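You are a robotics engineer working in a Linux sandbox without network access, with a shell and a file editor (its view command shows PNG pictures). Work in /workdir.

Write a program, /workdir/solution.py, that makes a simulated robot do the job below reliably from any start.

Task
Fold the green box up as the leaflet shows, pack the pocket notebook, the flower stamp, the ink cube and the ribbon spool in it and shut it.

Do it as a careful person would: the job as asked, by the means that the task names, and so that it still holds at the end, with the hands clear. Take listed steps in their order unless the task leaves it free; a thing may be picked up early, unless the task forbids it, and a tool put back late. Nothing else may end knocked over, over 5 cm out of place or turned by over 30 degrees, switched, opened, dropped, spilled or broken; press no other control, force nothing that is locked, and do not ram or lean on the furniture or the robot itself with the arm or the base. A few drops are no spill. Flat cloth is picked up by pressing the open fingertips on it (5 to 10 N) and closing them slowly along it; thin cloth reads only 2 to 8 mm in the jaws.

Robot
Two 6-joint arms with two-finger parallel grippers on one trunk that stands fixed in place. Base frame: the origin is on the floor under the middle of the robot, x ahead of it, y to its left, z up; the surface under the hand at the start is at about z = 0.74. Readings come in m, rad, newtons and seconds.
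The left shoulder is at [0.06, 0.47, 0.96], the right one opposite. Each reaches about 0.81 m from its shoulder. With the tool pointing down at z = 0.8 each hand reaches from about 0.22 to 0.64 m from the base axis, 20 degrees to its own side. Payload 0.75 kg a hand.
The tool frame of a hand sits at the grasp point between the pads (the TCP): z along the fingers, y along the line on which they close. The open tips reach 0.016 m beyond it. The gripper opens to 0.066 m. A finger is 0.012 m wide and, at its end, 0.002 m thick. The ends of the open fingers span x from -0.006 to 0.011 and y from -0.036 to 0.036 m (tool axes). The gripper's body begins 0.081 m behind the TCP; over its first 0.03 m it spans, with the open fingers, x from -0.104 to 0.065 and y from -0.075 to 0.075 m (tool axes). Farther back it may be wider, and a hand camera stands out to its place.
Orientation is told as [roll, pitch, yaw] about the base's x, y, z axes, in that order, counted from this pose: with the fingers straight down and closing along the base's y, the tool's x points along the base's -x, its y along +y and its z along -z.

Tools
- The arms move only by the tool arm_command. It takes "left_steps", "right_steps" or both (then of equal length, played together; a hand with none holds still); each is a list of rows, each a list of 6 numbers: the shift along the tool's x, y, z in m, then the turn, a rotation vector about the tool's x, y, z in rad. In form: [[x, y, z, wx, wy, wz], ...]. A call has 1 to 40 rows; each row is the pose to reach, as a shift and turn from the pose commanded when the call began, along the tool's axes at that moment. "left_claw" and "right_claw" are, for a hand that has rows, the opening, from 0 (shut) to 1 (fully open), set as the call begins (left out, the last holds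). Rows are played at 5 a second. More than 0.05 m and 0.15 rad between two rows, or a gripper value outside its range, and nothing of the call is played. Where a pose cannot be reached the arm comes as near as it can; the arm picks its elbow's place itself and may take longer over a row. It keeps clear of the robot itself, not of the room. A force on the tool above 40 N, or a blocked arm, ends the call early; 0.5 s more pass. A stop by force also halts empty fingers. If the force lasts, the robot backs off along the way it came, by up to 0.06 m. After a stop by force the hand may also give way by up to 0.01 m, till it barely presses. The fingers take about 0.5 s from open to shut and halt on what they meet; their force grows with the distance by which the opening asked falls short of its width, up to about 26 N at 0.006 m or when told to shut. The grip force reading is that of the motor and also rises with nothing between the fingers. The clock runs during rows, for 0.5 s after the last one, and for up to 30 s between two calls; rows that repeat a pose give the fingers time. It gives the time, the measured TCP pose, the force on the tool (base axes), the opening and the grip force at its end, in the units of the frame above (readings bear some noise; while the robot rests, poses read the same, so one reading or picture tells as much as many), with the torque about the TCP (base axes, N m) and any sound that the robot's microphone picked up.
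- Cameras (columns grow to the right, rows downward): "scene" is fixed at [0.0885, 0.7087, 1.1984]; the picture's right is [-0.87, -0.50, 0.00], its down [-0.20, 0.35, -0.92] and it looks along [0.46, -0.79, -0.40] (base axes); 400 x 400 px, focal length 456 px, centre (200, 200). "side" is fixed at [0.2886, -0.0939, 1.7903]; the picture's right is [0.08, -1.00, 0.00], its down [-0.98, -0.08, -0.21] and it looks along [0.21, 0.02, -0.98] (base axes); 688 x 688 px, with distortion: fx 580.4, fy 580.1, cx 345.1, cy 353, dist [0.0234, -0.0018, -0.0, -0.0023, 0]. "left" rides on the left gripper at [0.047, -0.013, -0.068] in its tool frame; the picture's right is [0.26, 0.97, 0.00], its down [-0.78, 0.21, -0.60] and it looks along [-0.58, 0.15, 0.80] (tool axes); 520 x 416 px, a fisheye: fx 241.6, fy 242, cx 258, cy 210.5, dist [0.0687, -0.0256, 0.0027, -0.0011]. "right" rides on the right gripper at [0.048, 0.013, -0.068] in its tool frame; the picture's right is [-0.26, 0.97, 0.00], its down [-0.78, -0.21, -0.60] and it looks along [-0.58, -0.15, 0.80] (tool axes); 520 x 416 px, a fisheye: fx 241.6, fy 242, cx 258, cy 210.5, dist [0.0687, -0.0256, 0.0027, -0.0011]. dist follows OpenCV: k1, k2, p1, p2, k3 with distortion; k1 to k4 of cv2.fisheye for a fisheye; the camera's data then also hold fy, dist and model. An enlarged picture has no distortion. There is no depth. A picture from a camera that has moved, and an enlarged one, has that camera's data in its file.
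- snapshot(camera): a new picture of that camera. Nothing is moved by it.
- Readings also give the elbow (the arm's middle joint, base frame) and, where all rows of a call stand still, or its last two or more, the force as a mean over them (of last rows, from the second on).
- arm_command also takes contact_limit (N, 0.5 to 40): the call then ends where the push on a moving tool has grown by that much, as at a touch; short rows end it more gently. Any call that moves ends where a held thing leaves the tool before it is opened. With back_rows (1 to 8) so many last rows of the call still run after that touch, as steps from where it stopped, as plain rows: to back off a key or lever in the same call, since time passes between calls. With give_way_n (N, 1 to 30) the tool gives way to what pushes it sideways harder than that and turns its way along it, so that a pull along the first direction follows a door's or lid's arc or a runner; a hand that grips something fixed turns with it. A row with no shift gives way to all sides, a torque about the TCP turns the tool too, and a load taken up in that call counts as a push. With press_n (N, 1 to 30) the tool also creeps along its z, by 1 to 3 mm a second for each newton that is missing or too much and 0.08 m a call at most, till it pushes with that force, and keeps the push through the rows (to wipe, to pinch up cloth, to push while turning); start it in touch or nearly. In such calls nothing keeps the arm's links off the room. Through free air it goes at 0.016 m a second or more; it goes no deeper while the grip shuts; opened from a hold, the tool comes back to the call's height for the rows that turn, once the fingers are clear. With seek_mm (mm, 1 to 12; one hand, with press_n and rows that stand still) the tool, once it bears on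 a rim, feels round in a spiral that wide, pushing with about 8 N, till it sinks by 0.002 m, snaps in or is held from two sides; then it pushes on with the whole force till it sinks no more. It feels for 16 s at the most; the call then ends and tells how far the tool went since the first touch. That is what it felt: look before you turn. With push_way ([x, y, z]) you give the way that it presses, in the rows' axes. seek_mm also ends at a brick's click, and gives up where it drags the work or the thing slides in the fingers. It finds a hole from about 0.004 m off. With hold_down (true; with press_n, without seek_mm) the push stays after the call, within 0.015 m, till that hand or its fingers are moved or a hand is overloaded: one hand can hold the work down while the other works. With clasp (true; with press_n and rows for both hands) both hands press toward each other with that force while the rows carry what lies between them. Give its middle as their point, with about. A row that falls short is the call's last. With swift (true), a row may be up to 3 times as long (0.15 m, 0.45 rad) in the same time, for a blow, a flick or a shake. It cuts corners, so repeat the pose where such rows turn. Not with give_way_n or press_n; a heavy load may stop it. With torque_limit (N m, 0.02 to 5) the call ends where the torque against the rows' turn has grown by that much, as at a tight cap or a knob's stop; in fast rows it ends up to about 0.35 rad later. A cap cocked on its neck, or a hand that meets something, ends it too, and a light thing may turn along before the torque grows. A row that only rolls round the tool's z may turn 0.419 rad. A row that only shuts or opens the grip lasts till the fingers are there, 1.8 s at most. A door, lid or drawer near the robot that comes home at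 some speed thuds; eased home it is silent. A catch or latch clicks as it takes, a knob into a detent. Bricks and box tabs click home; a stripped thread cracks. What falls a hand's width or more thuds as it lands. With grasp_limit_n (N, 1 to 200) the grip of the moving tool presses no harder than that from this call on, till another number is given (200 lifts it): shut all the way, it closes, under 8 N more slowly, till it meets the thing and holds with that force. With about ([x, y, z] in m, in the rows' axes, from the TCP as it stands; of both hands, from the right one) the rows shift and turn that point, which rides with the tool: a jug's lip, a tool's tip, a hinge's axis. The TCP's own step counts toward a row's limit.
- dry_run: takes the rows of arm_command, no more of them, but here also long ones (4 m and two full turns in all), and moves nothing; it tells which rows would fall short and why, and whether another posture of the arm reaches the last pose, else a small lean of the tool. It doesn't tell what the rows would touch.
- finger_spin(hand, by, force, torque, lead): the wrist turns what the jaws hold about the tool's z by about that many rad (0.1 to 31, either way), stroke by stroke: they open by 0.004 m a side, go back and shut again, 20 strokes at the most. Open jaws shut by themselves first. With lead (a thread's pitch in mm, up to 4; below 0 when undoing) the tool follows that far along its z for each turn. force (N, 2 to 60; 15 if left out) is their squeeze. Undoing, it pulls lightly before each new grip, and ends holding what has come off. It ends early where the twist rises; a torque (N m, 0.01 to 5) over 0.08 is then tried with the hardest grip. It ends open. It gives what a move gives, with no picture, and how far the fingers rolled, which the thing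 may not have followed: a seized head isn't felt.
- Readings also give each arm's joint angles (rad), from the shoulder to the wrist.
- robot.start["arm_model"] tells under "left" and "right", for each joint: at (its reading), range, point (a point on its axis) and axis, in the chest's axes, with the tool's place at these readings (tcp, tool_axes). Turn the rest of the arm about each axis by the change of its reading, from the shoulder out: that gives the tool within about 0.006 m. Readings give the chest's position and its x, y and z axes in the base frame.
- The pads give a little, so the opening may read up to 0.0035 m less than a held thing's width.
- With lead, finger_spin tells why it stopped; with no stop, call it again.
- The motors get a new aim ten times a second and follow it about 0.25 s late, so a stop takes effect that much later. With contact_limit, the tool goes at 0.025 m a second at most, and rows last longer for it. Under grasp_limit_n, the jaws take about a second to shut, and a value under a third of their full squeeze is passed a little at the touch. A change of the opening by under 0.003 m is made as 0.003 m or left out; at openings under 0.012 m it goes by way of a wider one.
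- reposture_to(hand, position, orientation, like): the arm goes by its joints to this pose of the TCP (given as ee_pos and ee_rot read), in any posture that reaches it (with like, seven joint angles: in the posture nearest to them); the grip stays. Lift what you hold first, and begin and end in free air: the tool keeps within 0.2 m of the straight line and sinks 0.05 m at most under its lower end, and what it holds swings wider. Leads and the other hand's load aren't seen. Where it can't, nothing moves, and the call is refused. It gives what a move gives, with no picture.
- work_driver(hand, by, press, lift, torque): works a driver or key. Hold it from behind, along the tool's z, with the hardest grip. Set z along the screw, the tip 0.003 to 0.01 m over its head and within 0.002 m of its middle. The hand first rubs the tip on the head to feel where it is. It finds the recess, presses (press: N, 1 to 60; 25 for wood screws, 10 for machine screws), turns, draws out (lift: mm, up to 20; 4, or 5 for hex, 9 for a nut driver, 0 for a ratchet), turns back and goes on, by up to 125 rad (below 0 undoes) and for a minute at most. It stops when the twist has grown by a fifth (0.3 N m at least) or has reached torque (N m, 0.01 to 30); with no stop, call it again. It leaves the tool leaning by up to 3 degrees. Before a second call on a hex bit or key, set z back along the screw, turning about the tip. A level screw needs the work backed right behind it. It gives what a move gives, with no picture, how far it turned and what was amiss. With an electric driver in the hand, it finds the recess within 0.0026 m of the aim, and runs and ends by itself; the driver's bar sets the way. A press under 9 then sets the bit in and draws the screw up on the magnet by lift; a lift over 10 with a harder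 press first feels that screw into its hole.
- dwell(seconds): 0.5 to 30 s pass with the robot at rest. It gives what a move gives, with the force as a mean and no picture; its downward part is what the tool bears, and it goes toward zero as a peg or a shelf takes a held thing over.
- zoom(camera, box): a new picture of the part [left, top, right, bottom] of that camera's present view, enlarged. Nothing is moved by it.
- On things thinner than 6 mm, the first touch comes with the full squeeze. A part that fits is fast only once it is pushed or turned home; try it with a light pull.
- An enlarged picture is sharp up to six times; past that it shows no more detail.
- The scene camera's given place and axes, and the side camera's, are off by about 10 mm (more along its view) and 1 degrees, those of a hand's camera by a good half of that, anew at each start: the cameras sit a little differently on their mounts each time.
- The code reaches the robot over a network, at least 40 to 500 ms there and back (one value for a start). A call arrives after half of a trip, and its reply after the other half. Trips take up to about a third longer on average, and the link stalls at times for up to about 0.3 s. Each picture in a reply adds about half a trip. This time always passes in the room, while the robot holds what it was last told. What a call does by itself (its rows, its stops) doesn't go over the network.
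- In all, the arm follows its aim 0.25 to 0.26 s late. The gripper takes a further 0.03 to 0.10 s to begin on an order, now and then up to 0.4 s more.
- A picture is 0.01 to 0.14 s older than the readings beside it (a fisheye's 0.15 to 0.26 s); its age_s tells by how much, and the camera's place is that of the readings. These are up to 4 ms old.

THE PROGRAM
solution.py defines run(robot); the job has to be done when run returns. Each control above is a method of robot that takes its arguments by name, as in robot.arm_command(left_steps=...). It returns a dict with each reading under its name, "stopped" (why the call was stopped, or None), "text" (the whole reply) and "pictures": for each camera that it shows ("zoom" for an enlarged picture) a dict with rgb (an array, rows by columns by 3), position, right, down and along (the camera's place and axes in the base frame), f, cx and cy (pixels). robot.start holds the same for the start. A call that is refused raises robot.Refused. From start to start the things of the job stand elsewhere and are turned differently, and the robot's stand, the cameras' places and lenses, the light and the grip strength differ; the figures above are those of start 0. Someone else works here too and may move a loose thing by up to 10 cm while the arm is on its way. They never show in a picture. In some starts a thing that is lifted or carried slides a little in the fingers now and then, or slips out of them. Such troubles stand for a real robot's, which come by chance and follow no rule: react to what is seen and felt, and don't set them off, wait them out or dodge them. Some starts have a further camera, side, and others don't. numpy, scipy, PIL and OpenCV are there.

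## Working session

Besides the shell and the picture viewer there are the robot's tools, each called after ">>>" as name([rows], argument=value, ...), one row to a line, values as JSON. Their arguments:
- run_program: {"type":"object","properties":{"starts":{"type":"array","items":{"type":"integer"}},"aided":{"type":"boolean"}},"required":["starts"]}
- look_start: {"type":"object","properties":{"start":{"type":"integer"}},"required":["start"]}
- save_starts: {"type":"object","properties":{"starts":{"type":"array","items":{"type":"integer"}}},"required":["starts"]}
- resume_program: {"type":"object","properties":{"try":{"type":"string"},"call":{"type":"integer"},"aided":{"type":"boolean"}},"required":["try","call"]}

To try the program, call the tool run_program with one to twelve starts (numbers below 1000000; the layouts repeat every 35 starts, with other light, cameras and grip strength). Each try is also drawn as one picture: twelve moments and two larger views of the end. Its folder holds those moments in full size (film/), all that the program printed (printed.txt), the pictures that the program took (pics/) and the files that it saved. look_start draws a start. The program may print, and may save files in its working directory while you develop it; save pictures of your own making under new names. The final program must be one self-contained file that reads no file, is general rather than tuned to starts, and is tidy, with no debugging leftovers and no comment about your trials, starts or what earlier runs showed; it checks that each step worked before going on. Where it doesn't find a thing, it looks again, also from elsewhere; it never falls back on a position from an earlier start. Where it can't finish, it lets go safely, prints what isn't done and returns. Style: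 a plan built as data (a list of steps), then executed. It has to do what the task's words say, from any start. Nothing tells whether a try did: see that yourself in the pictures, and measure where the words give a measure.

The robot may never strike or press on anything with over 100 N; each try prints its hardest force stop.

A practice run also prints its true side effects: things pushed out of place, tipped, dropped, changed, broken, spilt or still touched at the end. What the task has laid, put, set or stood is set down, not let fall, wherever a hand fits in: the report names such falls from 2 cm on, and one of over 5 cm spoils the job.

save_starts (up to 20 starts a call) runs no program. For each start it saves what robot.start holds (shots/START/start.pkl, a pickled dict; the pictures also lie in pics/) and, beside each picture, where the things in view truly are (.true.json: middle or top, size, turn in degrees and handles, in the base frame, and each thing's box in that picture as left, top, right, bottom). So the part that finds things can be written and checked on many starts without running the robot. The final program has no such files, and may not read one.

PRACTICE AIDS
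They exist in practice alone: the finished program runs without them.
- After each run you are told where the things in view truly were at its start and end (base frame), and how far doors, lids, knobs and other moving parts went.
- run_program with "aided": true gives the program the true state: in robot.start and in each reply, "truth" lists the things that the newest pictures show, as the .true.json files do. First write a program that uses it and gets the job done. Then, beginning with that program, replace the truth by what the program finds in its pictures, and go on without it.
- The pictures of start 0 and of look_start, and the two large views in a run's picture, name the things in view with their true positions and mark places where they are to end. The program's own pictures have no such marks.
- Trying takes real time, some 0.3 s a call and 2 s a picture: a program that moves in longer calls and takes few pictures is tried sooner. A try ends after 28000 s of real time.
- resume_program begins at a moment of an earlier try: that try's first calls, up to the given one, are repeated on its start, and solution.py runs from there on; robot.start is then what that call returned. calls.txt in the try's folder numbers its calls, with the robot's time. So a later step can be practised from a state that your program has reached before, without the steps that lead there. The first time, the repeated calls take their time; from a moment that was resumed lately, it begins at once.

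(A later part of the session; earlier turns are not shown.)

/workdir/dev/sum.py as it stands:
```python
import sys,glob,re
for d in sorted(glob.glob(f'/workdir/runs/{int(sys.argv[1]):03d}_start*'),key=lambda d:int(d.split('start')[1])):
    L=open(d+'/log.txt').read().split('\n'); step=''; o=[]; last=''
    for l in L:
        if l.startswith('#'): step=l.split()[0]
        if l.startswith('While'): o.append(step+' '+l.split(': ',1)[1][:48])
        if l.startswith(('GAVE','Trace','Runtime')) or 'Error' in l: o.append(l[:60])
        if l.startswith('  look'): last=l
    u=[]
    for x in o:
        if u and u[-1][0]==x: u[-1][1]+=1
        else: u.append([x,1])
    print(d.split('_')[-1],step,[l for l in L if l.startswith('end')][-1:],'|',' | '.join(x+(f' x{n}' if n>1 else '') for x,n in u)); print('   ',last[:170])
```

>>> run_program(starts=[4,6,7,9,11,12,13,15,16,18,24,32], aided=true)

```text
start 4: the program ran to its end; ended at 2169 s after 1074 calls; force stops 0; side effects: none; picture: runs/111_start4/film.png
truly, at the start (base frame, m): green box middle [0.376, 0.078, 0.741], turned -25.0 degrees; pocket notebook middle [0.374, 0.525, 0.748], turned -80.0 degrees; green box inside top [0.377, 0.08, 0.743], turned -25.0 degrees; flower stamp middle [0.266, 0.381, 0.75], turned -55.0 degrees; ink cube middle [0.441, -0.264, 0.75], turned -150.0 degrees; ribbon spool middle [0.516, -0.4, 0.749], turned 168.0 degrees; green box inner wall middle [0.31, -0.066, 0.741], turned to 0.0 degrees (shut 90.0, open 0.0); green box wall top middle [0.321, -0.042, 0.741], turned to -0.0 degrees (shut 90.0, open 0.0); green box front wall middle [0.332, -0.017, 0.741], turned to -0.0 degrees (shut 90.0, open 0.0); green box left back ear middle [0.32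, 0.219, 0.741], turned to 0.0 degrees (shut 90.0, open 0.0); green box left front ear middle [0.231, 0.027, 0.741], turned to -0.0 degrees (shut 90.0, open 0.0); green box back wall middle [0.42, 0.174, 0.741], turned to -0.0 degrees (shut 90.0, open 0.0); green box left lid wing middle [0.373, 0.309, 0.741], turned to 0.0 degrees (shut 90.0, open 0.0); green box lid middle [0.462, 0.265, 0.741], turned to 0.0 degrees (shut 90.0, open 0.0); green box left side middle [0.276, 0.124, 0.741], turned to 0.0 degrees (shut 90.0, open 0.0); green box right front ear middle [0.431, -0.065, 0.741], turned to -0.0 degrees (shut 90.0, open 0.0)
truly, at the end (base frame, m): green box middle [0.407, -0.013, 0.741], turned 0.0 degrees; pocket notebook middle [0.407, 0.024, 0.751], turned 91.0 degrees; green box inside top [0.407, -0.011, 0.743], turned 0.0 degrees; flower stamp middle [0.355, -0.035, 0.753], turned 180.0 degrees; ink cube middle [0.457, -0.038, 0.753], turned -91.0 degrees; ribbon spool middle [0.406, -0.042, 0.752], turned -177.0 degrees
truly, parts that move: green box inner wall turns from 90 (shut) to 0 (open) degrees: 0 at the start, 0 to 136.7 on the way, 99.4 at the end; green box wall top turns from 90 (shut) to 0 (open) degrees: -0 at the start, -0.2 to 88.4 on the way, 79.6 at the end; green box front wall turns from 90 (shut) to 0 (open) degrees: -0 at the start, -0.2 to 90.7 on the way, 89.5 at the end; green box left back ear turns from 90 (shut) to 0 (open) degrees: 0 at the start, -72.8 to 152.1 on the way, 89.4 at the end; green box left front ear turns from 90 (shut) to 0 (open) degrees: -0 at the start, -72.9 to 146.2 on the way, 89.6 at the end; green box back wall turns from 90 (shut) to 0 (open) degrees: -0 at the start, -1.3 to 90.5 on the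 way, 87.4 at the end; green box left lid wing turns from 90 (shut) to 0 (open) degrees: 0 at the start, 0 to 159.7 on the way, 94.7 at the end; green box lid turns from 90 (shut) to 0 (open) degrees: 0 at the start, -0.4 to 94.8 on the way, 94.1 at the end

start 6: the program ran to its end; ended at 2335 s after 1085 calls; force stops 0; side effects: none; picture: runs/111_start6/film.png
truly, at the start (base frame, m): green box middle [0.373, 0.016, 0.741], turned 7.0 degrees; pocket notebook middle [0.545, 0.439, 0.748], turned -158.0 degrees; green box inside top [0.373, 0.018, 0.743], turned 7.0 degrees; flower stamp middle [0.572, 0.281, 0.75], turned 140.0 degrees; ink cube middle [0.414, -0.248, 0.75], turned 19.0 degrees; ribbon spool middle [0.275, -0.329, 0.749], turned -33.0 degrees; green box inner wall middle [0.393, -0.141, 0.741], turned to 0.0 degrees (shut 90.0, open 0.0); green box wall top middle [0.39, -0.115, 0.741], turned to -0.0 degrees (shut 90.0, open 0.0); green box front wall middle [0.386, -0.088, 0.741], turned to -0.0 degrees (shut 90.0, open 0.0); green box left front ear middle [0.277, -0.104, 0.741], turned to -0.0 degrees (shut 90.0, open 0.0); green box right front ear middle [0.496, -0.077, 0.741], turned to -0.0 degrees (shut 90.0, open 0.0); green box left side middle [0.264, 0.003, 0.741], turned to 0.0 degrees (shut 90.0, open 0.0); green box lid middle [0.348, 0.22, 0.741], turned to 0.0 degrees (shut 90.0, open 0.0); green box right side middle [0.483, 0.03, 0.741], turned to 0.0 degrees (shut 90.0, open 0.0); green box lid flap middle [0.336, 0.315, 0.741], turned to 0.0 degrees (shut 90.0, open 0.0); green box right lid wing middle [0.447, 0.235, 0.741], turned to 0.0 degrees (shut 90.0, open 0.0)
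truly, at the end (base frame, m): green box middle [0.409, -0.019, 0.741], turned 0.0 degrees; pocket notebook middle [0.411, 0.018, 0.751], turned 89.0 degrees; green box inside top [0.409, -0.017, 0.743], turned 0.0 degrees; ink cube middle [0.459, -0.046, 0.753], turned 91.0 degrees; ribbon spool middle [0.408, -0.049, 0.752], turned -78.0 degrees
truly, parts that move: green box inner wall turns from 90 (shut) to 0 (open) degrees: 0 at the start, 0 to 133.9 on the way, 97.4 at the end; green box wall top turns from 90 (shut) to 0 (open) degrees: -0 at the start, -0.3 to 89.1 on the way, 81.7 at the end; green box front wall turns from 90 (shut) to 0 (open) degrees: -0 at the start, -0.2 to 90.6 on the way, 89.4 at the end; green box left front ear turns from 90 (shut) to 0 (open) degrees: -0 at the start, -74.1 to 142.5 on the way, 89.6 at the end; green box right front ear turns from 90 (shut) to 0 (open) degrees: -0 at the start, -77.4 to 142.7 on the way, 89.6 at the end; green box left side turns from 90 (shut) to 0 (open) degrees: 0 at the start, 0 to 159.4 on the way, 89.6 at the end; green box lid turns from 90 (shut) to 0 (open) degrees: 0 at the start, -1.5 to 94.1 on the way, 93.2 at the end; green box right side turns from 90 (shut) to 0 (open) degrees: 0 at the start, 0 to 160.4 on the way, 89.6 at the end

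start 7: the program ran to its end; ended at 2207 s after 1083 calls; force stops 0; side effects: none; picture: runs/111_start7/film.png
truly, at the start (base frame, m): green box middle [0.462, -0.037, 0.741], turned -4.0 degrees; pocket notebook middle [0.285, 0.377, 0.748], turned -162.0 degrees; green box inside top [0.462, -0.035, 0.743], turned -4.0 degrees; flower stamp middle [0.296, 0.283, 0.75], turned -102.0 degrees; ink cube middle [0.397, -0.499, 0.75], turned -6.0 degrees; ribbon spool middle [0.438, -0.427, 0.749], turned -84.0 degrees; green box left back ear middle [0.359, 0.075, 0.741], turned to 0.0 degrees (shut 90.0, open 0.0); green box left lid wing middle [0.375, 0.178, 0.741], turned to 0.0 degrees (shut 90.0, open 0.0); green box left side middle [0.352, -0.03, 0.741], turned to 0.0 degrees (shut 90.0, open 0.0); green box back wall middle [0.468, 0.069, 0.741], turned to -0.0 degrees (shut 90.0, open 0.0); green box left front ear middle [0.345, -0.137, 0.741], turned to -0.0 degrees (shut 90.0, open 0.0); green box lid middle [0.475, 0.168, 0.741], turned to 0.0 degrees (shut 90.0, open 0.0); green box inner wall middle [0.452, -0.195, 0.741], turned to 0.0 degrees (shut 90.0, open 0.0); green box wall top middle [0.453, -0.168, 0.741], turned to -0.0 degrees (shut 90.0, open 0.0); green box front wall middle [0.455, -0.142, 0.741], turned to -0.0 degrees (shut 90.0, open 0.0); green box lid flap middle [0.481, 0.264, 0.741], turned to 0.0 degrees (shut 90.0, open 0.0)
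truly, at the end (base frame, m): green box middle [0.406, -0.023, 0.741], turned -2.0 degrees; pocket notebook middle [0.407, 0.015, 0.751], turned 89.0 degrees; green box inside top [0.406, -0.021, 0.743], turned -2.0 degrees; flower stamp middle [0.353, -0.046, 0.753], turned 178.0 degrees; ink cube middle [0.457, -0.048, 0.753], turned 88.0 degrees; ribbon spool middle [0.404, -0.052, 0.752], turned -68.0 degrees
truly, parts that move: green box left back ear turns from 90 (shut) to 0 (open) degrees: 0 at the start, -74.3 to 151.4 on the way, 89.4 at the end; green box left lid wing turns from 90 (shut) to 0 (open) degrees: 0 at the start, 0 to 156.4 on the way, 92.7 at the end; green box left side turns from 90 (shut) to 0 (open) degrees: 0 at the start, 0 to 159.4 on the way, 89.6 at the end; green box back wall turns from 90 (shut) to 0 (open) degrees: -0 at the start, -1.3 to 90.5 on the way, 87.3 at the end; green box left front ear turns from 90 (shut) to 0 (open) degrees: -0 at the start, -74.3 to 143.4 on the way, 89.6 at the end; green box lid turns from 90 (shut) to 0 (open) degrees: 0 at the start, -0.4 to 93.5 on the way, 92.9 at the end; green box inner wall turns from 90 (shut) to 0 (open) degrees: 0 at the start, 0 to 135 on the way, 100.1 at the end; green box wall top turns from 90 (shut) to 0 (open) degrees: -0 at the start, -0.2 to 88 on the way, 78.8 at the end

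start 9: the program ran to its end; ended at 2131 s after 1101 calls; force stops 0; side effects: none; picture: runs/111_start9/film.png
truly, at the start (base frame, m): green box middle [0.423, -0.082, 0.741], turned 28.0 degrees; pocket notebook middle [0.442, 0.391, 0.748], turned 133.0 degrees; green box inside top [0.423, -0.08, 0.743], turned 28.0 degrees; flower stamp middle [0.479, 0.257, 0.75], turned 83.0 degrees; ink cube middle [0.405, -0.335, 0.75], turned 59.0 degrees; ribbon spool middle [0.318, -0.37, 0.749], turned 48.0 degrees; green box lid middle [0.325, 0.099, 0.741], turned to -0.0 degrees (shut 90.0, open 0.0); green box left front ear middle [0.378, -0.229, 0.741], turned to -0.0 degrees (shut 90.0, open 0.0); green box right lid wing middle [0.412, 0.149, 0.741], turned to 0.0 degrees (shut 90.0, open 0.0); green box back wall middle [0.373, 0.011, 0.741], turned to -0.0 degrees (shut 90.0, open 0.0); green box lid flap middle [0.28, 0.183, 0.741], turned to 0.0 degrees (shut 90.0, open 0.0); green box left lid wing middle [0.236, 0.054, 0.741], turned to 0.0 degrees (shut 90.0, open 0.0); green box left side middle [0.326, -0.134, 0.741], turned to 0.0 degrees (shut 90.0, open 0.0); green box front wall middle [0.474, -0.174, 0.741], turned to -0.0 degrees (shut 90.0, open 0.0); green box right back ear middle [0.47, 0.063, 0.741], turned to 0.0 degrees (shut 90.0, open 0.0); green box wall top middle [0.486, -0.198, 0.741], turned to -0.0 degrees (shut 90.0, open 0.0)
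truly, at the end (base frame, m): green box middle [0.404, -0.013, 0.741], turned 0.0 degrees; pocket notebook middle [0.403, 0.028, 0.751], turned 90.0 degrees; green box inside top [0.404, -0.011, 0.743], turned 0.0 degrees; flower stamp middle [0.351, -0.037, 0.753], turned 0.0 degrees; ink cube middle [0.456, -0.039, 0.753], turned 90.0 degrees; ribbon spool middle [0.405, -0.041, 0.752], turned 15.0 degrees
truly, parts that move: green box lid turns from 90 (shut) to 0 (open) degrees: -0 at the start, -0.4 to 95 on the way, 93.9 at the end; green box left front ear turns from 90 (shut) to 0 (open) degrees: -0 at the start, -73.7 to 144.9 on the way, 89.6 at the end; green box right lid wing turns from 90 (shut) to 0 (open) degrees: 0 at the start, 0 to 158.4 on the way, 94.2 at the end; green box back wall turns from 90 (shut) to 0 (open) degrees: -0 at the start, -1.3 to 90.5 on the way, 87.4 at the end; green box lid flap turns from 90 (shut) to 0 (open) degrees: 0 at the start, 0 to 142.3 on the way, 85.8 at the end; green box left lid wing turns from 90 (shut) to 0 (open) degrees: 0 at the start, 0 to 156.7 on the way, 92.9 at the end; green box left side turns from 90 (shut) to 0 (open) degrees: 0 at the start, 0 to 159.3 on the way, 89.7 at the end; green box front wall turns from 90 (shut) to 0 (open) degrees: -0 at the start, -0.2 to 90.7 on the way, 89.5 at the end

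start 11: the program ran to its end; ended at 2592 s after 1211 calls; force stops 0; side effects: none; picture: runs/111_start11/film.png
truly, at the start (base frame, m): green box middle [0.361, -0.136, 0.741], turned 2.0 degrees; pocket notebook middle [0.471, 0.218, 0.748], turned 30.0 degrees; green box inside top [0.361, -0.135, 0.743], turned 2.0 degrees; flower stamp middle [0.387, 0.245, 0.75], turned -81.0 degrees; ink cube middle [0.453, -0.46, 0.75], turned 59.0 degrees; ribbon spool middle [0.544, -0.391, 0.749], turned 82.0 degrees; green box inner wall middle [0.368, -0.295, 0.741], turned to 0.0 degrees (shut 90.0, open 0.0); green box wall top middle [0.367, -0.268, 0.741], turned to -0.0 degrees (shut 90.0, open 0.0); green box front wall middle [0.366, -0.241, 0.741], turned to -0.0 degrees (shut 90.0, open 0.0); green box right front ear middle [0.476, -0.239, 0.741], turned to -0.0 degrees (shut 90.0, open 0.0); green box left front ear middle [0.256, -0.248, 0.741], turned to -0.0 degrees (shut 90.0, open 0.0); green box right side middle [0.471, -0.132, 0.741], turned to 0.0 degrees (shut 90.0, open 0.0); green box left lid wing middle [0.253, 0.068, 0.741], turned to 0.0 degrees (shut 90.0, open 0.0); green box lid middle [0.353, 0.069, 0.741], turned to 0.0 degrees (shut 90.0, open 0.0); green box left side middle [0.251, -0.141, 0.741], turned to 0.0 degrees (shut 90.0, open 0.0); green box left back ear middle [0.247, -0.036, 0.741], turned to 0.0 degrees (shut 90.0, open 0.0)
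truly, at the end (base frame, m): green box middle [0.402, -0.013, 0.741], turned -1.0 degrees; green box inside top [0.402, -0.011, 0.743], turned -1.0 degrees; ink cube middle [0.454, -0.04, 0.753], turned 91.0 degrees; ribbon spool middle [0.401, -0.041, 0.752], turned 81.0 degrees
truly, parts that move: green box inner wall turns from 90 (shut) to 0 (open) degrees: 0 at the start, 0 to 131.6 on the way, 100.6 at the end; green box wall top turns from 90 (shut) to 0 (open) degrees: -0 at the start, -0.2 to 87.4 on the way, 78.4 at the end; green box front wall turns from 90 (shut) to 0 (open) degrees: -0 at the start, -0.2 to 90.7 on the way, 89.5 at the end; green box right front ear turns from 90 (shut) to 0 (open) degrees: -0 at the start, -75 to 143.9 on the way, 89.6 at the end; green box left front ear turns from 90 (shut) to 0 (open) degrees: -0 at the start, -69.7 to 143.5 on the way, 89.6 at the end; green box right side turns from 90 (shut) to 0 (open) degrees: 0 at the start, 0 to 159.7 on the way, 89.7 at the end; green box left lid wing turns from 90 (shut) to 0 (open) degrees: 0 at the start, 0 to 155.5 on the way, 92.4 at the end; green box lid turns from 90 (shut) to 0 (open) degrees: 0 at the start, -0.4 to 95 on the way, 94.6 at the end

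start 12: the program ran to its end; ended at 533 s after 237 calls; force stops 0; side effects: none; picture: runs/111_start12/film.png
truly, at the start (base frame, m): green box middle [0.324, 0.016, 0.741], turned 27.0 degrees; pocket notebook middle [0.334, 0.406, 0.748], turned 33.0 degrees; green box inside top [0.324, 0.017, 0.743], turned 27.0 degrees; flower stamp middle [0.435, 0.269, 0.75], turned 91.0 degrees; ink cube middle [0.474, -0.249, 0.75], turned -18.0 degrees; ribbon spool middle [0.349, -0.246, 0.749], turned -158.0 degrees; green box wall top middle [0.385, -0.101, 0.741], turned to -0.0 degrees (shut 90.0, open 0.0); green box front wall middle [0.373, -0.078, 0.741], turned to -0.0 degrees (shut 90.0, open 0.0); green box left front ear middle [0.276, -0.13, 0.741], turned to -0.0 degrees (shut 90.0, open 0.0); green box inner wall middle [0.397, -0.125, 0.741], turned to 0.0 degrees (shut 90.0, open 0.0); green box right back ear middle [0.374, 0.159, 0.741], turned to 0.0 degrees (shut 90.0, open 0.0); green box left side middle [0.227, -0.035, 0.741], turned to 0.0 degrees (shut 90.0, open 0.0); green box right lid wing middle [0.317, 0.247, 0.741], turned to 0.0 degrees (shut 90.0, open 0.0); green box right front ear middle [0.472, -0.029, 0.741], turned to -0.0 degrees (shut 90.0, open 0.0); green box back wall middle [0.276, 0.109, 0.741], turned to -0.0 degrees (shut 90.0, open 0.0); green box lid middle [0.23, 0.198, 0.741], turned to -0.0 degrees (shut 90.0, open 0.0)
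truly, at the end (base frame, m): green box middle [0.324, 0.016, 0.741], turned 27.0 degrees; pocket notebook middle [0.334, 0.406, 0.748], turned 33.0 degrees; green box inside top [0.324, 0.017, 0.743], turned 27.0 degrees; flower stamp middle [0.389, 0.501, 0.75], turned 92.0 degrees; ink cube middle [0.381, -0.496, 0.75], turned -89.0 degrees; ribbon spool middle [0.486, -0.496, 0.749], turned 160.0 degrees
truly, parts that move: green box wall top turns from 90 (shut) to 0 (open) degrees: -0 at the start, -0 to -0 on the way, -0 at the end; green box front wall turns from 90 (shut) to 0 (open) degrees: -0 at the start, -0 to -0 on the way, -0 at the end; green box left front ear turns from 90 (shut) to 0 (open) degrees: -0 at the start, -0 to -0 on the way, -0 at the end; green box inner wall turns from 90 (shut) to 0 (open) degrees: 0 at the start, 0 to 0 on the way, 0 at the end; green box right back ear turns from 90 (shut) to 0 (open) degrees: 0 at the start, 0 to 0 on the way, 0 at the end; green box left side turns from 90 (shut) to 0 (open) degrees: 0 at the start, 0 to 0 on the way, 0 at the end; green box right lid wing turns from 90 (shut) to 0 (open) degrees: 0 at the start, 0 to 0 on the way, 0 at the end; green box right front ear turns from 90 (shut) to 0 (open) degrees: -0 at the start, -0 to -0 on the way, -0 at the end

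start 13: the program ran to its end; ended at 2465 s after 1123 calls; force stops 0; side effects: none; picture: runs/111_start13/film.png
truly, at the start (base frame, m): green box middle [0.363, 0.111, 0.741], turned 22.0 degrees; pocket notebook middle [0.607, 0.393, 0.748], turned -58.0 degrees; green box inside top [0.362, 0.113, 0.743], turned 22.0 degrees; flower stamp middle [0.456, 0.327, 0.75], turned -171.0 degrees; ink cube middle [0.473, -0.201, 0.75], turned -179.0 degrees; ribbon spool middle [0.458, -0.364, 0.749], turned -149.0 degrees; green box left front ear middle [0.301, -0.029, 0.741], turned to -0.0 degrees (shut 90.0, open 0.0); green box back wall middle [0.324, 0.209, 0.741], turned to -0.0 degrees (shut 90.0, open 0.0); green box inner wall middle [0.422, -0.036, 0.741], turned to 0.0 degrees (shut 90.0, open 0.0); green box wall top middle [0.412, -0.012, 0.741], turned to -0.0 degrees (shut 90.0, open 0.0); green box right back ear middle [0.427, 0.249, 0.741], turned to 0.0 degrees (shut 90.0, open 0.0); green box front wall middle [0.402, 0.013, 0.741], turned to -0.0 degrees (shut 90.0, open 0.0); green box lid middle [0.287, 0.302, 0.741], turned to -0.0 degrees (shut 90.0, open 0.0); green box right side middle [0.465, 0.152, 0.741], turned to 0.0 degrees (shut 90.0, open 0.0); green box right lid wing middle [0.379, 0.342, 0.741], turned to 0.0 degrees (shut 90.0, open 0.0); green box left back ear middle [0.222, 0.168, 0.741], turned to 0.0 degrees (shut 90.0, open 0.0)
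truly, at the end (base frame, m): green box middle [0.397, -0.016, 0.741], turned -1.0 degrees; pocket notebook middle [0.398, 0.021, 0.751], turned -92.0 degrees; green box inside top [0.397, -0.014, 0.743], turned -1.0 degrees; flower stamp middle [0.344, -0.042, 0.753], turned 88.0 degrees; ink cube middle [0.449, -0.045, 0.753], turned -92.0 degrees; ribbon spool middle [0.399, -0.044, 0.752], turned -149.0 degrees
truly, parts that move: green box left front ear turns from 90 (shut) to 0 (open) degrees: -0 at the start, -70.5 to 145.5 on the way, 89.6 at the end; green box back wall turns from 90 (shut) to 0 (open) degrees: -0 at the start, -1.3 to 90.5 on the way, 87.4 at the end; green box inner wall turns from 90 (shut) to 0 (open) degrees: 0 at the start, 0 to 135.3 on the way, 101.4 at the end; green box wall top turns from 90 (shut) to 0 (open) degrees: -0 at the start, -1.4 to 87.3 on the way, 77.6 at the end; green box right back ear turns from 90 (shut) to 0 (open) degrees: 0 at the start, -76.1 to 149.7 on the way, 89.4 at the end; green box front wall turns from 90 (shut) to 0 (open) degrees: -0 at the start, -0.3 to 90.7 on the way, 89.5 at the end; green box lid turns from 90 (shut) to 0 (open) degrees: -0 at the start, -0.4 to 95 on the way, 94.4 at the end; green box right side turns from 90 (shut) to 0 (open) degrees: 0 at the start, 0 to 160 on the way, 90.3 at the end

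start 15: the program ran to its end; ended at 2625 s after 1244 calls; force stops 0; side effects: none; picture: runs/111_start15/film.png
truly, at the start (base frame, m): green box middle [0.481, 0.023, 0.741], turned -15.0 degrees; pocket notebook middle [0.452, 0.424, 0.748], turned -33.0 degrees; green box inside top [0.482, 0.025, 0.743], turned -15.0 degrees; flower stamp middle [0.37, 0.27, 0.75], turned 34.0 degrees; ink cube middle [0.45, -0.376, 0.75], turned 180.0 degrees; ribbon spool middle [0.606, -0.302, 0.749], turned 69.0 degrees; green box left front ear middle [0.348, -0.053, 0.741], turned to -0.0 degrees (shut 90.0, open 0.0); green box inner wall middle [0.441, -0.13, 0.741], turned to 0.0 degrees (shut 90.0, open 0.0); green box wall top middle [0.448, -0.105, 0.741], turned to -0.0 degrees (shut 90.0, open 0.0); green box front wall middle [0.455, -0.079, 0.741], turned to -0.0 degrees (shut 90.0, open 0.0); green box left side middle [0.375, 0.051, 0.741], turned to 0.0 degrees (shut 90.0, open 0.0); green box right front ear middle [0.56, -0.109, 0.741], turned to -0.0 degrees (shut 90.0, open 0.0); green box left back ear middle [0.401, 0.152, 0.741], turned to 0.0 degrees (shut 90.0, open 0.0); green box left lid wing middle [0.437, 0.25, 0.741], turned to 0.0 degrees (shut 90.0, open 0.0); green box right side middle [0.588, -0.005, 0.741], turned to 0.0 degrees (shut 90.0, open 0.0); green box back wall middle [0.508, 0.125, 0.741], turned to -0.0 degrees (shut 90.0, open 0.0)
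truly, at the end (base frame, m): green box middle [0.405, -0.016, 0.741], turned -2.0 degrees; pocket notebook middle [0.406, 0.023, 0.751], turned -92.0 degrees; green box inside top [0.405, -0.015, 0.743], turned -2.0 degrees; flower stamp middle [0.352, -0.039, 0.753], turned -1.0 degrees; ink cube middle [0.453, -0.042, 0.753], turned 179.0 degrees; ribbon spool middle [0.402, -0.046, 0.752], turned 114.0 degrees
truly, parts that move: green box left front ear turns from 90 (shut) to 0 (open) degrees: -0 at the start, -44.1 to 146.6 on the way, 89.6 at the end; green box inner wall turns from 90 (shut) to 0 (open) degrees: 0 at the start, 0 to 130.2 on the way, 100.1 at the end; green box wall top turns from 90 (shut) to 0 (open) degrees: -0 at the start, -0.3 to 87.7 on the way, 78.9 at the end; green box front wall turns from 90 (shut) to 0 (open) degrees: -0 at the start, -0.2 to 90.6 on the way, 89.5 at the end; green box left side turns from 90 (shut) to 0 (open) degrees: 0 at the start, 0 to 150.5 on the way, 89.6 at the end; green box right front ear turns from 90 (shut) to 0 (open) degrees: -0 at the start, -75.7 to 146.1 on the way, 89.6 at the end; green box left back ear turns from 90 (shut) to 0 (open) degrees: 0 at the start, -44.1 to 149.4 on the way, 89.4 at the end; green box left lid wing turns from 90 (shut) to 0 (open) degrees: 0 at the start, 0 to 157 on the way, 93.2 at the end

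start 16: the program ran to its end; ended at 2352 s after 1108 calls; force stops 0; side effects: none; picture: runs/111_start16/film.png
truly, at the start (base frame, m): green box middle [0.422, -0.018, 0.741], turned -30.0 degrees; pocket notebook middle [0.362, 0.28, 0.748], turned 135.0 degrees; green box inside top [0.423, -0.017, 0.743], turned -30.0 degrees; flower stamp middle [0.523, 0.361, 0.75], turned -163.0 degrees; ink cube middle [0.466, -0.474, 0.75], turned 38.0 degrees; ribbon spool middle [0.373, -0.315, 0.749], turned 37.0 degrees; green box inner wall middle [0.342, -0.156, 0.741], turned to 0.0 degrees (shut 90.0, open 0.0); green box wall top middle [0.356, -0.133, 0.741], turned to -0.0 degrees (shut 90.0, open 0.0); green box right front ear middle [0.463, -0.166, 0.741], turned to -0.0 degrees (shut 90.0, open 0.0); green box front wall middle [0.369, -0.109, 0.741], turned to -0.0 degrees (shut 90.0, open 0.0); green box left back ear middle [0.379, 0.127, 0.741], turned to 0.0 degrees (shut 90.0, open 0.0); green box left side middle [0.326, 0.037, 0.741], turned to 0.0 degrees (shut 90.0, open 0.0); green box left lid wing middle [0.439, 0.212, 0.741], turned to 0.0 degrees (shut 90.0, open 0.0); green box back wall middle [0.474, 0.073, 0.741], turned to -0.0 degrees (shut 90.0, open 0.0); green box left front ear middle [0.273, -0.056, 0.741], turned to -0.0 degrees (shut 90.0, open 0.0); green box right side middle [0.517, -0.073, 0.741], turned to 0.0 degrees (shut 90.0, open 0.0)
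truly, at the end (base frame, m): green box middle [0.406, -0.017, 0.741], turned -2.0 degrees; pocket notebook middle [0.408, 0.02, 0.751], turned 88.0 degrees; green box inside top [0.406, -0.016, 0.743], turned -2.0 degrees; flower stamp middle [0.354, -0.039, 0.753], turned 179.0 degrees; ink cube middle [0.455, -0.045, 0.753], turned 88.0 degrees; ribbon spool middle [0.405, -0.047, 0.752], turned 25.0 degrees
truly, parts that move: green box inner wall turns from 90 (shut) to 0 (open) degrees: 0 at the start, 0 to 135.8 on the way, 100 at the end; green box wall top turns from 90 (shut) to 0 (open) degrees: -0 at the start, -0.1 to 87.6 on the way, 79 at the end; green box right front ear turns from 90 (shut) to 0 (open) degrees: -0 at the start, -75.3 to 145.4 on the way, 89.6 at the end; green box front wall turns from 90 (shut) to 0 (open) degrees: -0 at the start, -0.2 to 90.7 on the way, 89.5 at the end; green box left back ear turns from 90 (shut) to 0 (open) degrees: 0 at the start, -72.9 to 153.3 on the way, 89.5 at the end; green box left side turns from 90 (shut) to 0 (open) degrees: 0 at the start, 0 to 159 on the way, 89.7 at the end; green box left lid wing turns from 90 (shut) to 0 (open) degrees: 0 at the start, 0 to 157.1 on the way, 93.1 at the end; green box back wall turns from 90 (shut) to 0 (open) degrees: -0 at the start, -1.3 to 90.5 on the way, 87.5 at the end

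start 18: the program ran to its end; ended at 2507 s after 1176 calls; force stops 0; side effects: none; picture: runs/111_start18/film.png
truly, at the start (base frame, m): green box middle [0.416, -0.033, 0.741], turned -162.0 degrees; pocket notebook middle [0.667, 0.279, 0.748], turned -53.0 degrees; green box inside top [0.417, -0.035, 0.743], turned -162.0 degrees; flower stamp middle [0.356, 0.264, 0.75], turned 179.0 degrees; ink cube middle [0.282, -0.275, 0.75], turned -150.0 degrees; ribbon spool middle [0.656, -0.444, 0.749], turned -92.0 degrees; green box right lid wing middle [0.385, -0.262, 0.741], turned to 0.0 degrees (shut 90.0, open 0.0); green box right back ear middle [0.344, -0.166, 0.741], turned to 0.0 degrees (shut 90.0, open 0.0); green box inner wall middle [0.367, 0.118, 0.741], turned to 0.0 degrees (shut 90.0, open 0.0); green box lid middle [0.479, -0.228, 0.741], turned to 0.0 degrees (shut 90.0, open 0.0); green box wall top middle [0.376, 0.093, 0.741], turned to -0.0 degrees (shut 90.0, open 0.0); green box back wall middle [0.449, -0.133, 0.741], turned to -0.0 degrees (shut 90.0, open 0.0); green box front wall middle [0.384, 0.067, 0.741], turned to -0.0 degrees (shut 90.0, open 0.0); green box right front ear middle [0.278, 0.035, 0.741], turned to -0.0 degrees (shut 90.0, open 0.0); green box right side middle [0.311, -0.067, 0.741], turned to 0.0 degrees (shut 90.0, open 0.0); green box lid flap middle [0.509, -0.319, 0.741], turned to 0.0 degrees (shut 90.0, open 0.0)
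truly, at the end (base frame, m): green box middle [0.385, -0.009, 0.741], turned -179.0 degrees; pocket notebook middle [0.383, -0.046, 0.751], turned -89.0 degrees; green box inside top [0.385, -0.01, 0.743], turned -179.0 degrees; flower stamp middle [0.332, 0.016, 0.753], turned -178.0 degrees; ink cube middle [0.437, 0.016, 0.753], turned 91.0 degrees; ribbon spool middle [0.383, 0.018, 0.752], turned -9.0 degrees
truly, parts that move: green box right lid wing turns from 90 (shut) to 0 (open) degrees: 0 at the start, 0 to 158.4 on the way, 94.1 at the end; green box right back ear turns from 90 (shut) to 0 (open) degrees: 0 at the start, -72.6 to 146.4 on the way, 89.4 at the end; green box inner wall turns from 90 (shut) to 0 (open) degrees: 0 at the start, 0 to 132.9 on the way, 98.2 at the end; green box lid turns from 90 (shut) to 0 (open) degrees: 0 at the start, -0.4 to 94.3 on the way, 93.7 at the end; green box wall top turns from 90 (shut) to 0 (open) degrees: -0 at the start, -0.4 to 88.9 on the way, 80.9 at the end; green box back wall turns from 90 (shut) to 0 (open) degrees: -0 at the start, -1.3 to 90.5 on the way, 87.4 at the end; green box front wall turns from 90 (shut) to 0 (open) degrees: -0 at the start, -0.2 to 90.7 on the way, 89.5 at the end; green box right front ear turns from 90 (shut) to 0 (open) degrees: -0 at the start, -72.7 to 143.8 on the way, 89.6 at the end

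start 24: the program ran to its end; ended at 417 s after 171 calls; force stops 0; side effects: none; picture: runs/111_start24/film.png
truly, at the start (base frame, m): green box middle [0.284, 0.22, 0.741], turned -158.0 degrees; pocket notebook middle [0.274, 0.479, 0.748], turned -16.0 degrees; green box inside top [0.285, 0.218, 0.743], turned -158.0 degrees; flower stamp middle [0.377, 0.463, 0.75], turned -51.0 degrees; ink cube middle [0.284, -0.145, 0.75], turned 100.0 degrees; ribbon spool middle [0.37, -0.243, 0.749], turned 45.0 degrees; green box right lid wing middle [0.268, -0.011, 0.741], turned to 0.0 degrees (shut 90.0, open 0.0); green box lid middle [0.36, 0.029, 0.741], turned to 0.0 degrees (shut 90.0, open 0.0); green box right back ear middle [0.221, 0.082, 0.741], turned to 0.0 degrees (shut 90.0, open 0.0); green box back wall middle [0.323, 0.122, 0.741], turned to -0.0 degrees (shut 90.0, open 0.0); green box lid flap middle [0.395, -0.06, 0.741], turned to 0.0 degrees (shut 90.0, open 0.0); green box left lid wing middle [0.454, 0.063, 0.741], turned to 0.0 degrees (shut 90.0, open 0.0); green box right side middle [0.182, 0.179, 0.741], turned to 0.0 degrees (shut 90.0, open 0.0); green box left back ear middle [0.425, 0.163, 0.741], turned to 0.0 degrees (shut 90.0, open 0.0); green box left front ear middle [0.347, 0.36, 0.741], turned to -0.0 degrees (shut 90.0, open 0.0); green box inner wall middle [0.226, 0.367, 0.741], turned to 0.0 degrees (shut 90.0, open 0.0)
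truly, at the end (base frame, m): green box middle [0.284, 0.22, 0.741], turned -158.0 degrees; pocket notebook middle [0.274, 0.479, 0.748], turned -16.0 degrees; green box inside top [0.285, 0.218, 0.743], turned -158.0 degrees; flower stamp middle [0.377, 0.463, 0.75], turned -51.0 degrees; ink cube middle [0.284, -0.145, 0.75], turned 100.0 degrees; ribbon spool middle [0.37, -0.243, 0.749], turned 45.0 degrees; green box left front ear middle [0.347, 0.36, 0.741], turned to -0.0 degrees (shut 90.0, open 0.0)
truly, parts that move: green box right lid wing turns from 90 (shut) to 0 (open) degrees: 0 at the start, 0 to 0 on the way, 0 at the end; green box lid turns from 90 (shut) to 0 (open) degrees: 0 at the start, 0 to 0 on the way, 0 at the end; green box right back ear turns from 90 (shut) to 0 (open) degrees: 0 at the start, 0 to 0 on the way, 0 at the end; green box back wall turns from 90 (shut) to 0 (open) degrees: -0 at the start, -0 to -0 on the way, -0 at the end; green box lid flap turns from 90 (shut) to 0 (open) degrees: 0 at the start, 0 to 0 on the way, 0 at the end; green box left lid wing turns from 90 (shut) to 0 (open) degrees: 0 at the start, 0 to 0 on the way, 0 at the end; green box right side turns from 90 (shut) to 0 (open) degrees: 0 at the start, 0 to 0 on the way, 0 at the end; green box left back ear turns from 90 (shut) to 0 (open) degrees: 0 at the start, 0 to 0 on the way, 0 at the end

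start 32: the program ran to its end; ended at 2518 s after 1327 calls; force stops 1, the hardest at 40 N; side effects: none; picture: runs/111_start32/film.png
truly, at the start (base frame, m): green box middle [0.41, 0.154, 0.741], turned -11.0 degrees; pocket notebook middle [0.597, 0.552, 0.748], turned -105.0 degrees; green box inside top [0.411, 0.155, 0.743], turned -11.0 degrees; flower stamp middle [0.687, 0.296, 0.75], turned 118.0 degrees; ink cube middle [0.429, -0.323, 0.75], turned 155.0 degrees; ribbon spool middle [0.432, -0.14, 0.749], turned 78.0 degrees; green box left back ear middle [0.322, 0.277, 0.741], turned to 0.0 degrees (shut 90.0, open 0.0); green box left side middle [0.302, 0.174, 0.741], turned to 0.0 degrees (shut 90.0, open 0.0); green box back wall middle [0.43, 0.257, 0.741], turned to -0.0 degrees (shut 90.0, open 0.0); green box left lid wing middle [0.351, 0.377, 0.741], turned to 0.0 degrees (shut 90.0, open 0.0); green box lid middle [0.449, 0.355, 0.741], turned to 0.0 degrees (shut 90.0, open 0.0); green box left front ear middle [0.282, 0.069, 0.741], turned to -0.0 degrees (shut 90.0, open 0.0); green box front wall middle [0.391, 0.05, 0.741], turned to -0.0 degrees (shut 90.0, open 0.0); green box right back ear middle [0.538, 0.236, 0.741], turned to 0.0 degrees (shut 90.0, open 0.0); green box right side middle [0.518, 0.133, 0.741], turned to 0.0 degrees (shut 90.0, open 0.0); green box wall top middle [0.386, 0.024, 0.741], turned to -0.0 degrees (shut 90.0, open 0.0)
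truly, at the end (base frame, m): green box middle [0.361, 0.039, 0.741], turned 12.0 degrees; pocket notebook middle [0.352, 0.077, 0.751], turned -77.0 degrees; green box inside top [0.361, 0.041, 0.743], turned 12.0 degrees; flower stamp middle [0.312, 0.002, 0.753], turned 12.0 degrees; ink cube middle [0.482, -0.499, 0.75], turned 90.0 degrees; ribbon spool middle [0.365, 0.012, 0.752], turned 24.0 degrees; green box lid flap middle [0.312, 0.272, 0.871], turned to 83.6 degrees (shut 90.0, open 0.0); green box right lid wing middle [0.404, 0.229, 0.827], turned to 92.9 degrees (shut 90.0, open 0.0)
truly, parts that move: green box left back ear turns from 90 (shut) to 0 (open) degrees: 0 at the start, -70.9 to 153.2 on the way, 89.3 at the end; green box left side turns from 90 (shut) to 0 (open) degrees: 0 at the start, 0 to 158.4 on the way, 90 at the end; green box back wall turns from 90 (shut) to 0 (open) degrees: -0 at the start, -1.3 to 42.1 on the way, 31.9 at the end; green box left lid wing turns from 90 (shut) to 0 (open) degrees: 0 at the start, 0 to 159.2 on the way, 94.7 at the end; green box lid turns from 90 (shut) to 0 (open) degrees: 0 at the start, -0.4 to 15 on the way, 3.1 at the end; green box left front ear turns from 90 (shut) to 0 (open) degrees: -0 at the start, -70.9 to 143.3 on the way, 89.6 at the end; green box front wall turns from 90 (shut) to 0 (open) degrees: -0 at the start, -0.3 to 90.7 on the way, 89.5 at the end; green box right back ear turns from 90 (shut) to 0 (open) degrees: 0 at the start, -74.8 to 145.6 on the way, 85.6 at the end
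```

```bash
cd /workdir; python dev/sum.py 111
```

```text
start4 #26 ['end [1074 p250 2169s real 1815 cpu 249]'] | 
      look 1068 (407,-14,-0.5) err(0.4,0.2,-0.0) wt=116/80 iw=38/99 bw=91/87 lid=91/94 lf=90/86
start6 #26 ['end [1085 p247 2335s real 2009 cpu 298]'] | 
      look 1079 (408,-19,-0.3) err(-0.1,-0.5,-0.1) wt=118/82 iw=50/97 bw=88/87 lid=98/93 lf=90/86
start7 #26 ['end [1083 p243 2207s real 1999 cpu 307]'] | 
      look 1077 (409,-19,-0.9) err(0.2,-0.8,0.4) wt=125/79 iw=52/100 bw=89/87 lid=90/93 lf=90/87
start9 #26 ['end [1101 p243 2131s real 1751 cpu 229]'] | 
      look 1095 (406,-17,-0.3) err(0.2,-1.7,-0.1) wt=71/80 iw=102/99 bw=88/87 lid=93/94 lf=90/86
start11 #26 ['end [1211 p275 2592s real 2041 cpu 276]'] | #4 the card clung to a fingertip.
      look 1205 (407,-13,-1.1) err(-0.6,-0.3,-0.1) wt=96/78 iw=88/101 bw=88/88 lid=108/95 rlw=127/94 lf=90/85
start12 #1 ['end [237 p72 533s real 461 cpu 54]'] | #1 no posture reaches the work. x5 | GAVE UP slide the blank to the middle
      look 227 (328,12,26.6) err(0.4,-0.0,-0.1) 
start13 #26 ['end [1123 p250 2465s real 2099 cpu 351]'] | 
      look 1117 (405,-14,-1.0) err(0.4,-0.9,0.0) wt=124/78 iw=46/101 bw=88/87 lid=94/94 lf=90/85
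start15 #26 ['end [1244 p285 2625s real 2181 cpu 340]'] | 
      look 1238 (408,-19,-1.9) err(-0.4,1.0,-0.2) iw=80/100 bw=89/87 lid=91/94 lf=90/86
start16 #26 ['end [1108 p246 2352s real 2027 cpu 325]'] | 
      look 1102 (408,-17,-1.4) err(-0.4,-0.1,-0.1) wt=88/79 iw=96/100 bw=89/88 lid=94/94 lf=90/85
start18 #26 ['end [1176 p265 2507s real 2227 cpu 409]'] | #15 the card clung to a fingertip.
      look 1170 (386,-12,-178.8) err(0.3,-0.4,-0.2) rbe=86/89 wt=114/81 iw=68/98 bw=88/87 lid=93/94 lf=90/86
start24 #0 ['end [171 p42 417s real 388 cpu 61]'] | #0 the arm fell short of its goal. x5 | GAVE UP find the box and the things
    
start32 #24 ['end [1327 p316 2518s real 2094 cpu 328]'] | #10 the arm stopped in row 5 (right hand): the force | #24 no grip takes the flower stamp where it belongs. x2 | GAVE UP pack the flower stamp
      look 1317 (358,38,12.0) err(-0.3,0.5,-0.1) wt=87/80 iw=94/100 lid=6/3
```

```bash
cd /workdir; ls; wc -l src/*; cat solution.py; ls runs 2>/dev/null | tail -15
```

```text
dev
old
pics
runs
shots
solution.py
src
start0
   367 src/a_core.py
    95 src/b_box.py
   473 src/c_see.py
   155 src/d_plan.py
   224 src/e_watch.py
   371 src/f_fold.py
   201 src/g_lid.py
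   259 src/h_pack.py
   207 src/i_run.py
  2352 total
import sys; sys.path.insert(0,'/workdir/dev'); from h import *
run=trial(whole(0),None,True)
108_start14
109_start14
110_start34
111_start11
111_start12
111_start13
111_start15
111_start16
111_start18
111_start24
111_start32
111_start4
111_start6
111_start7
111_start9
```

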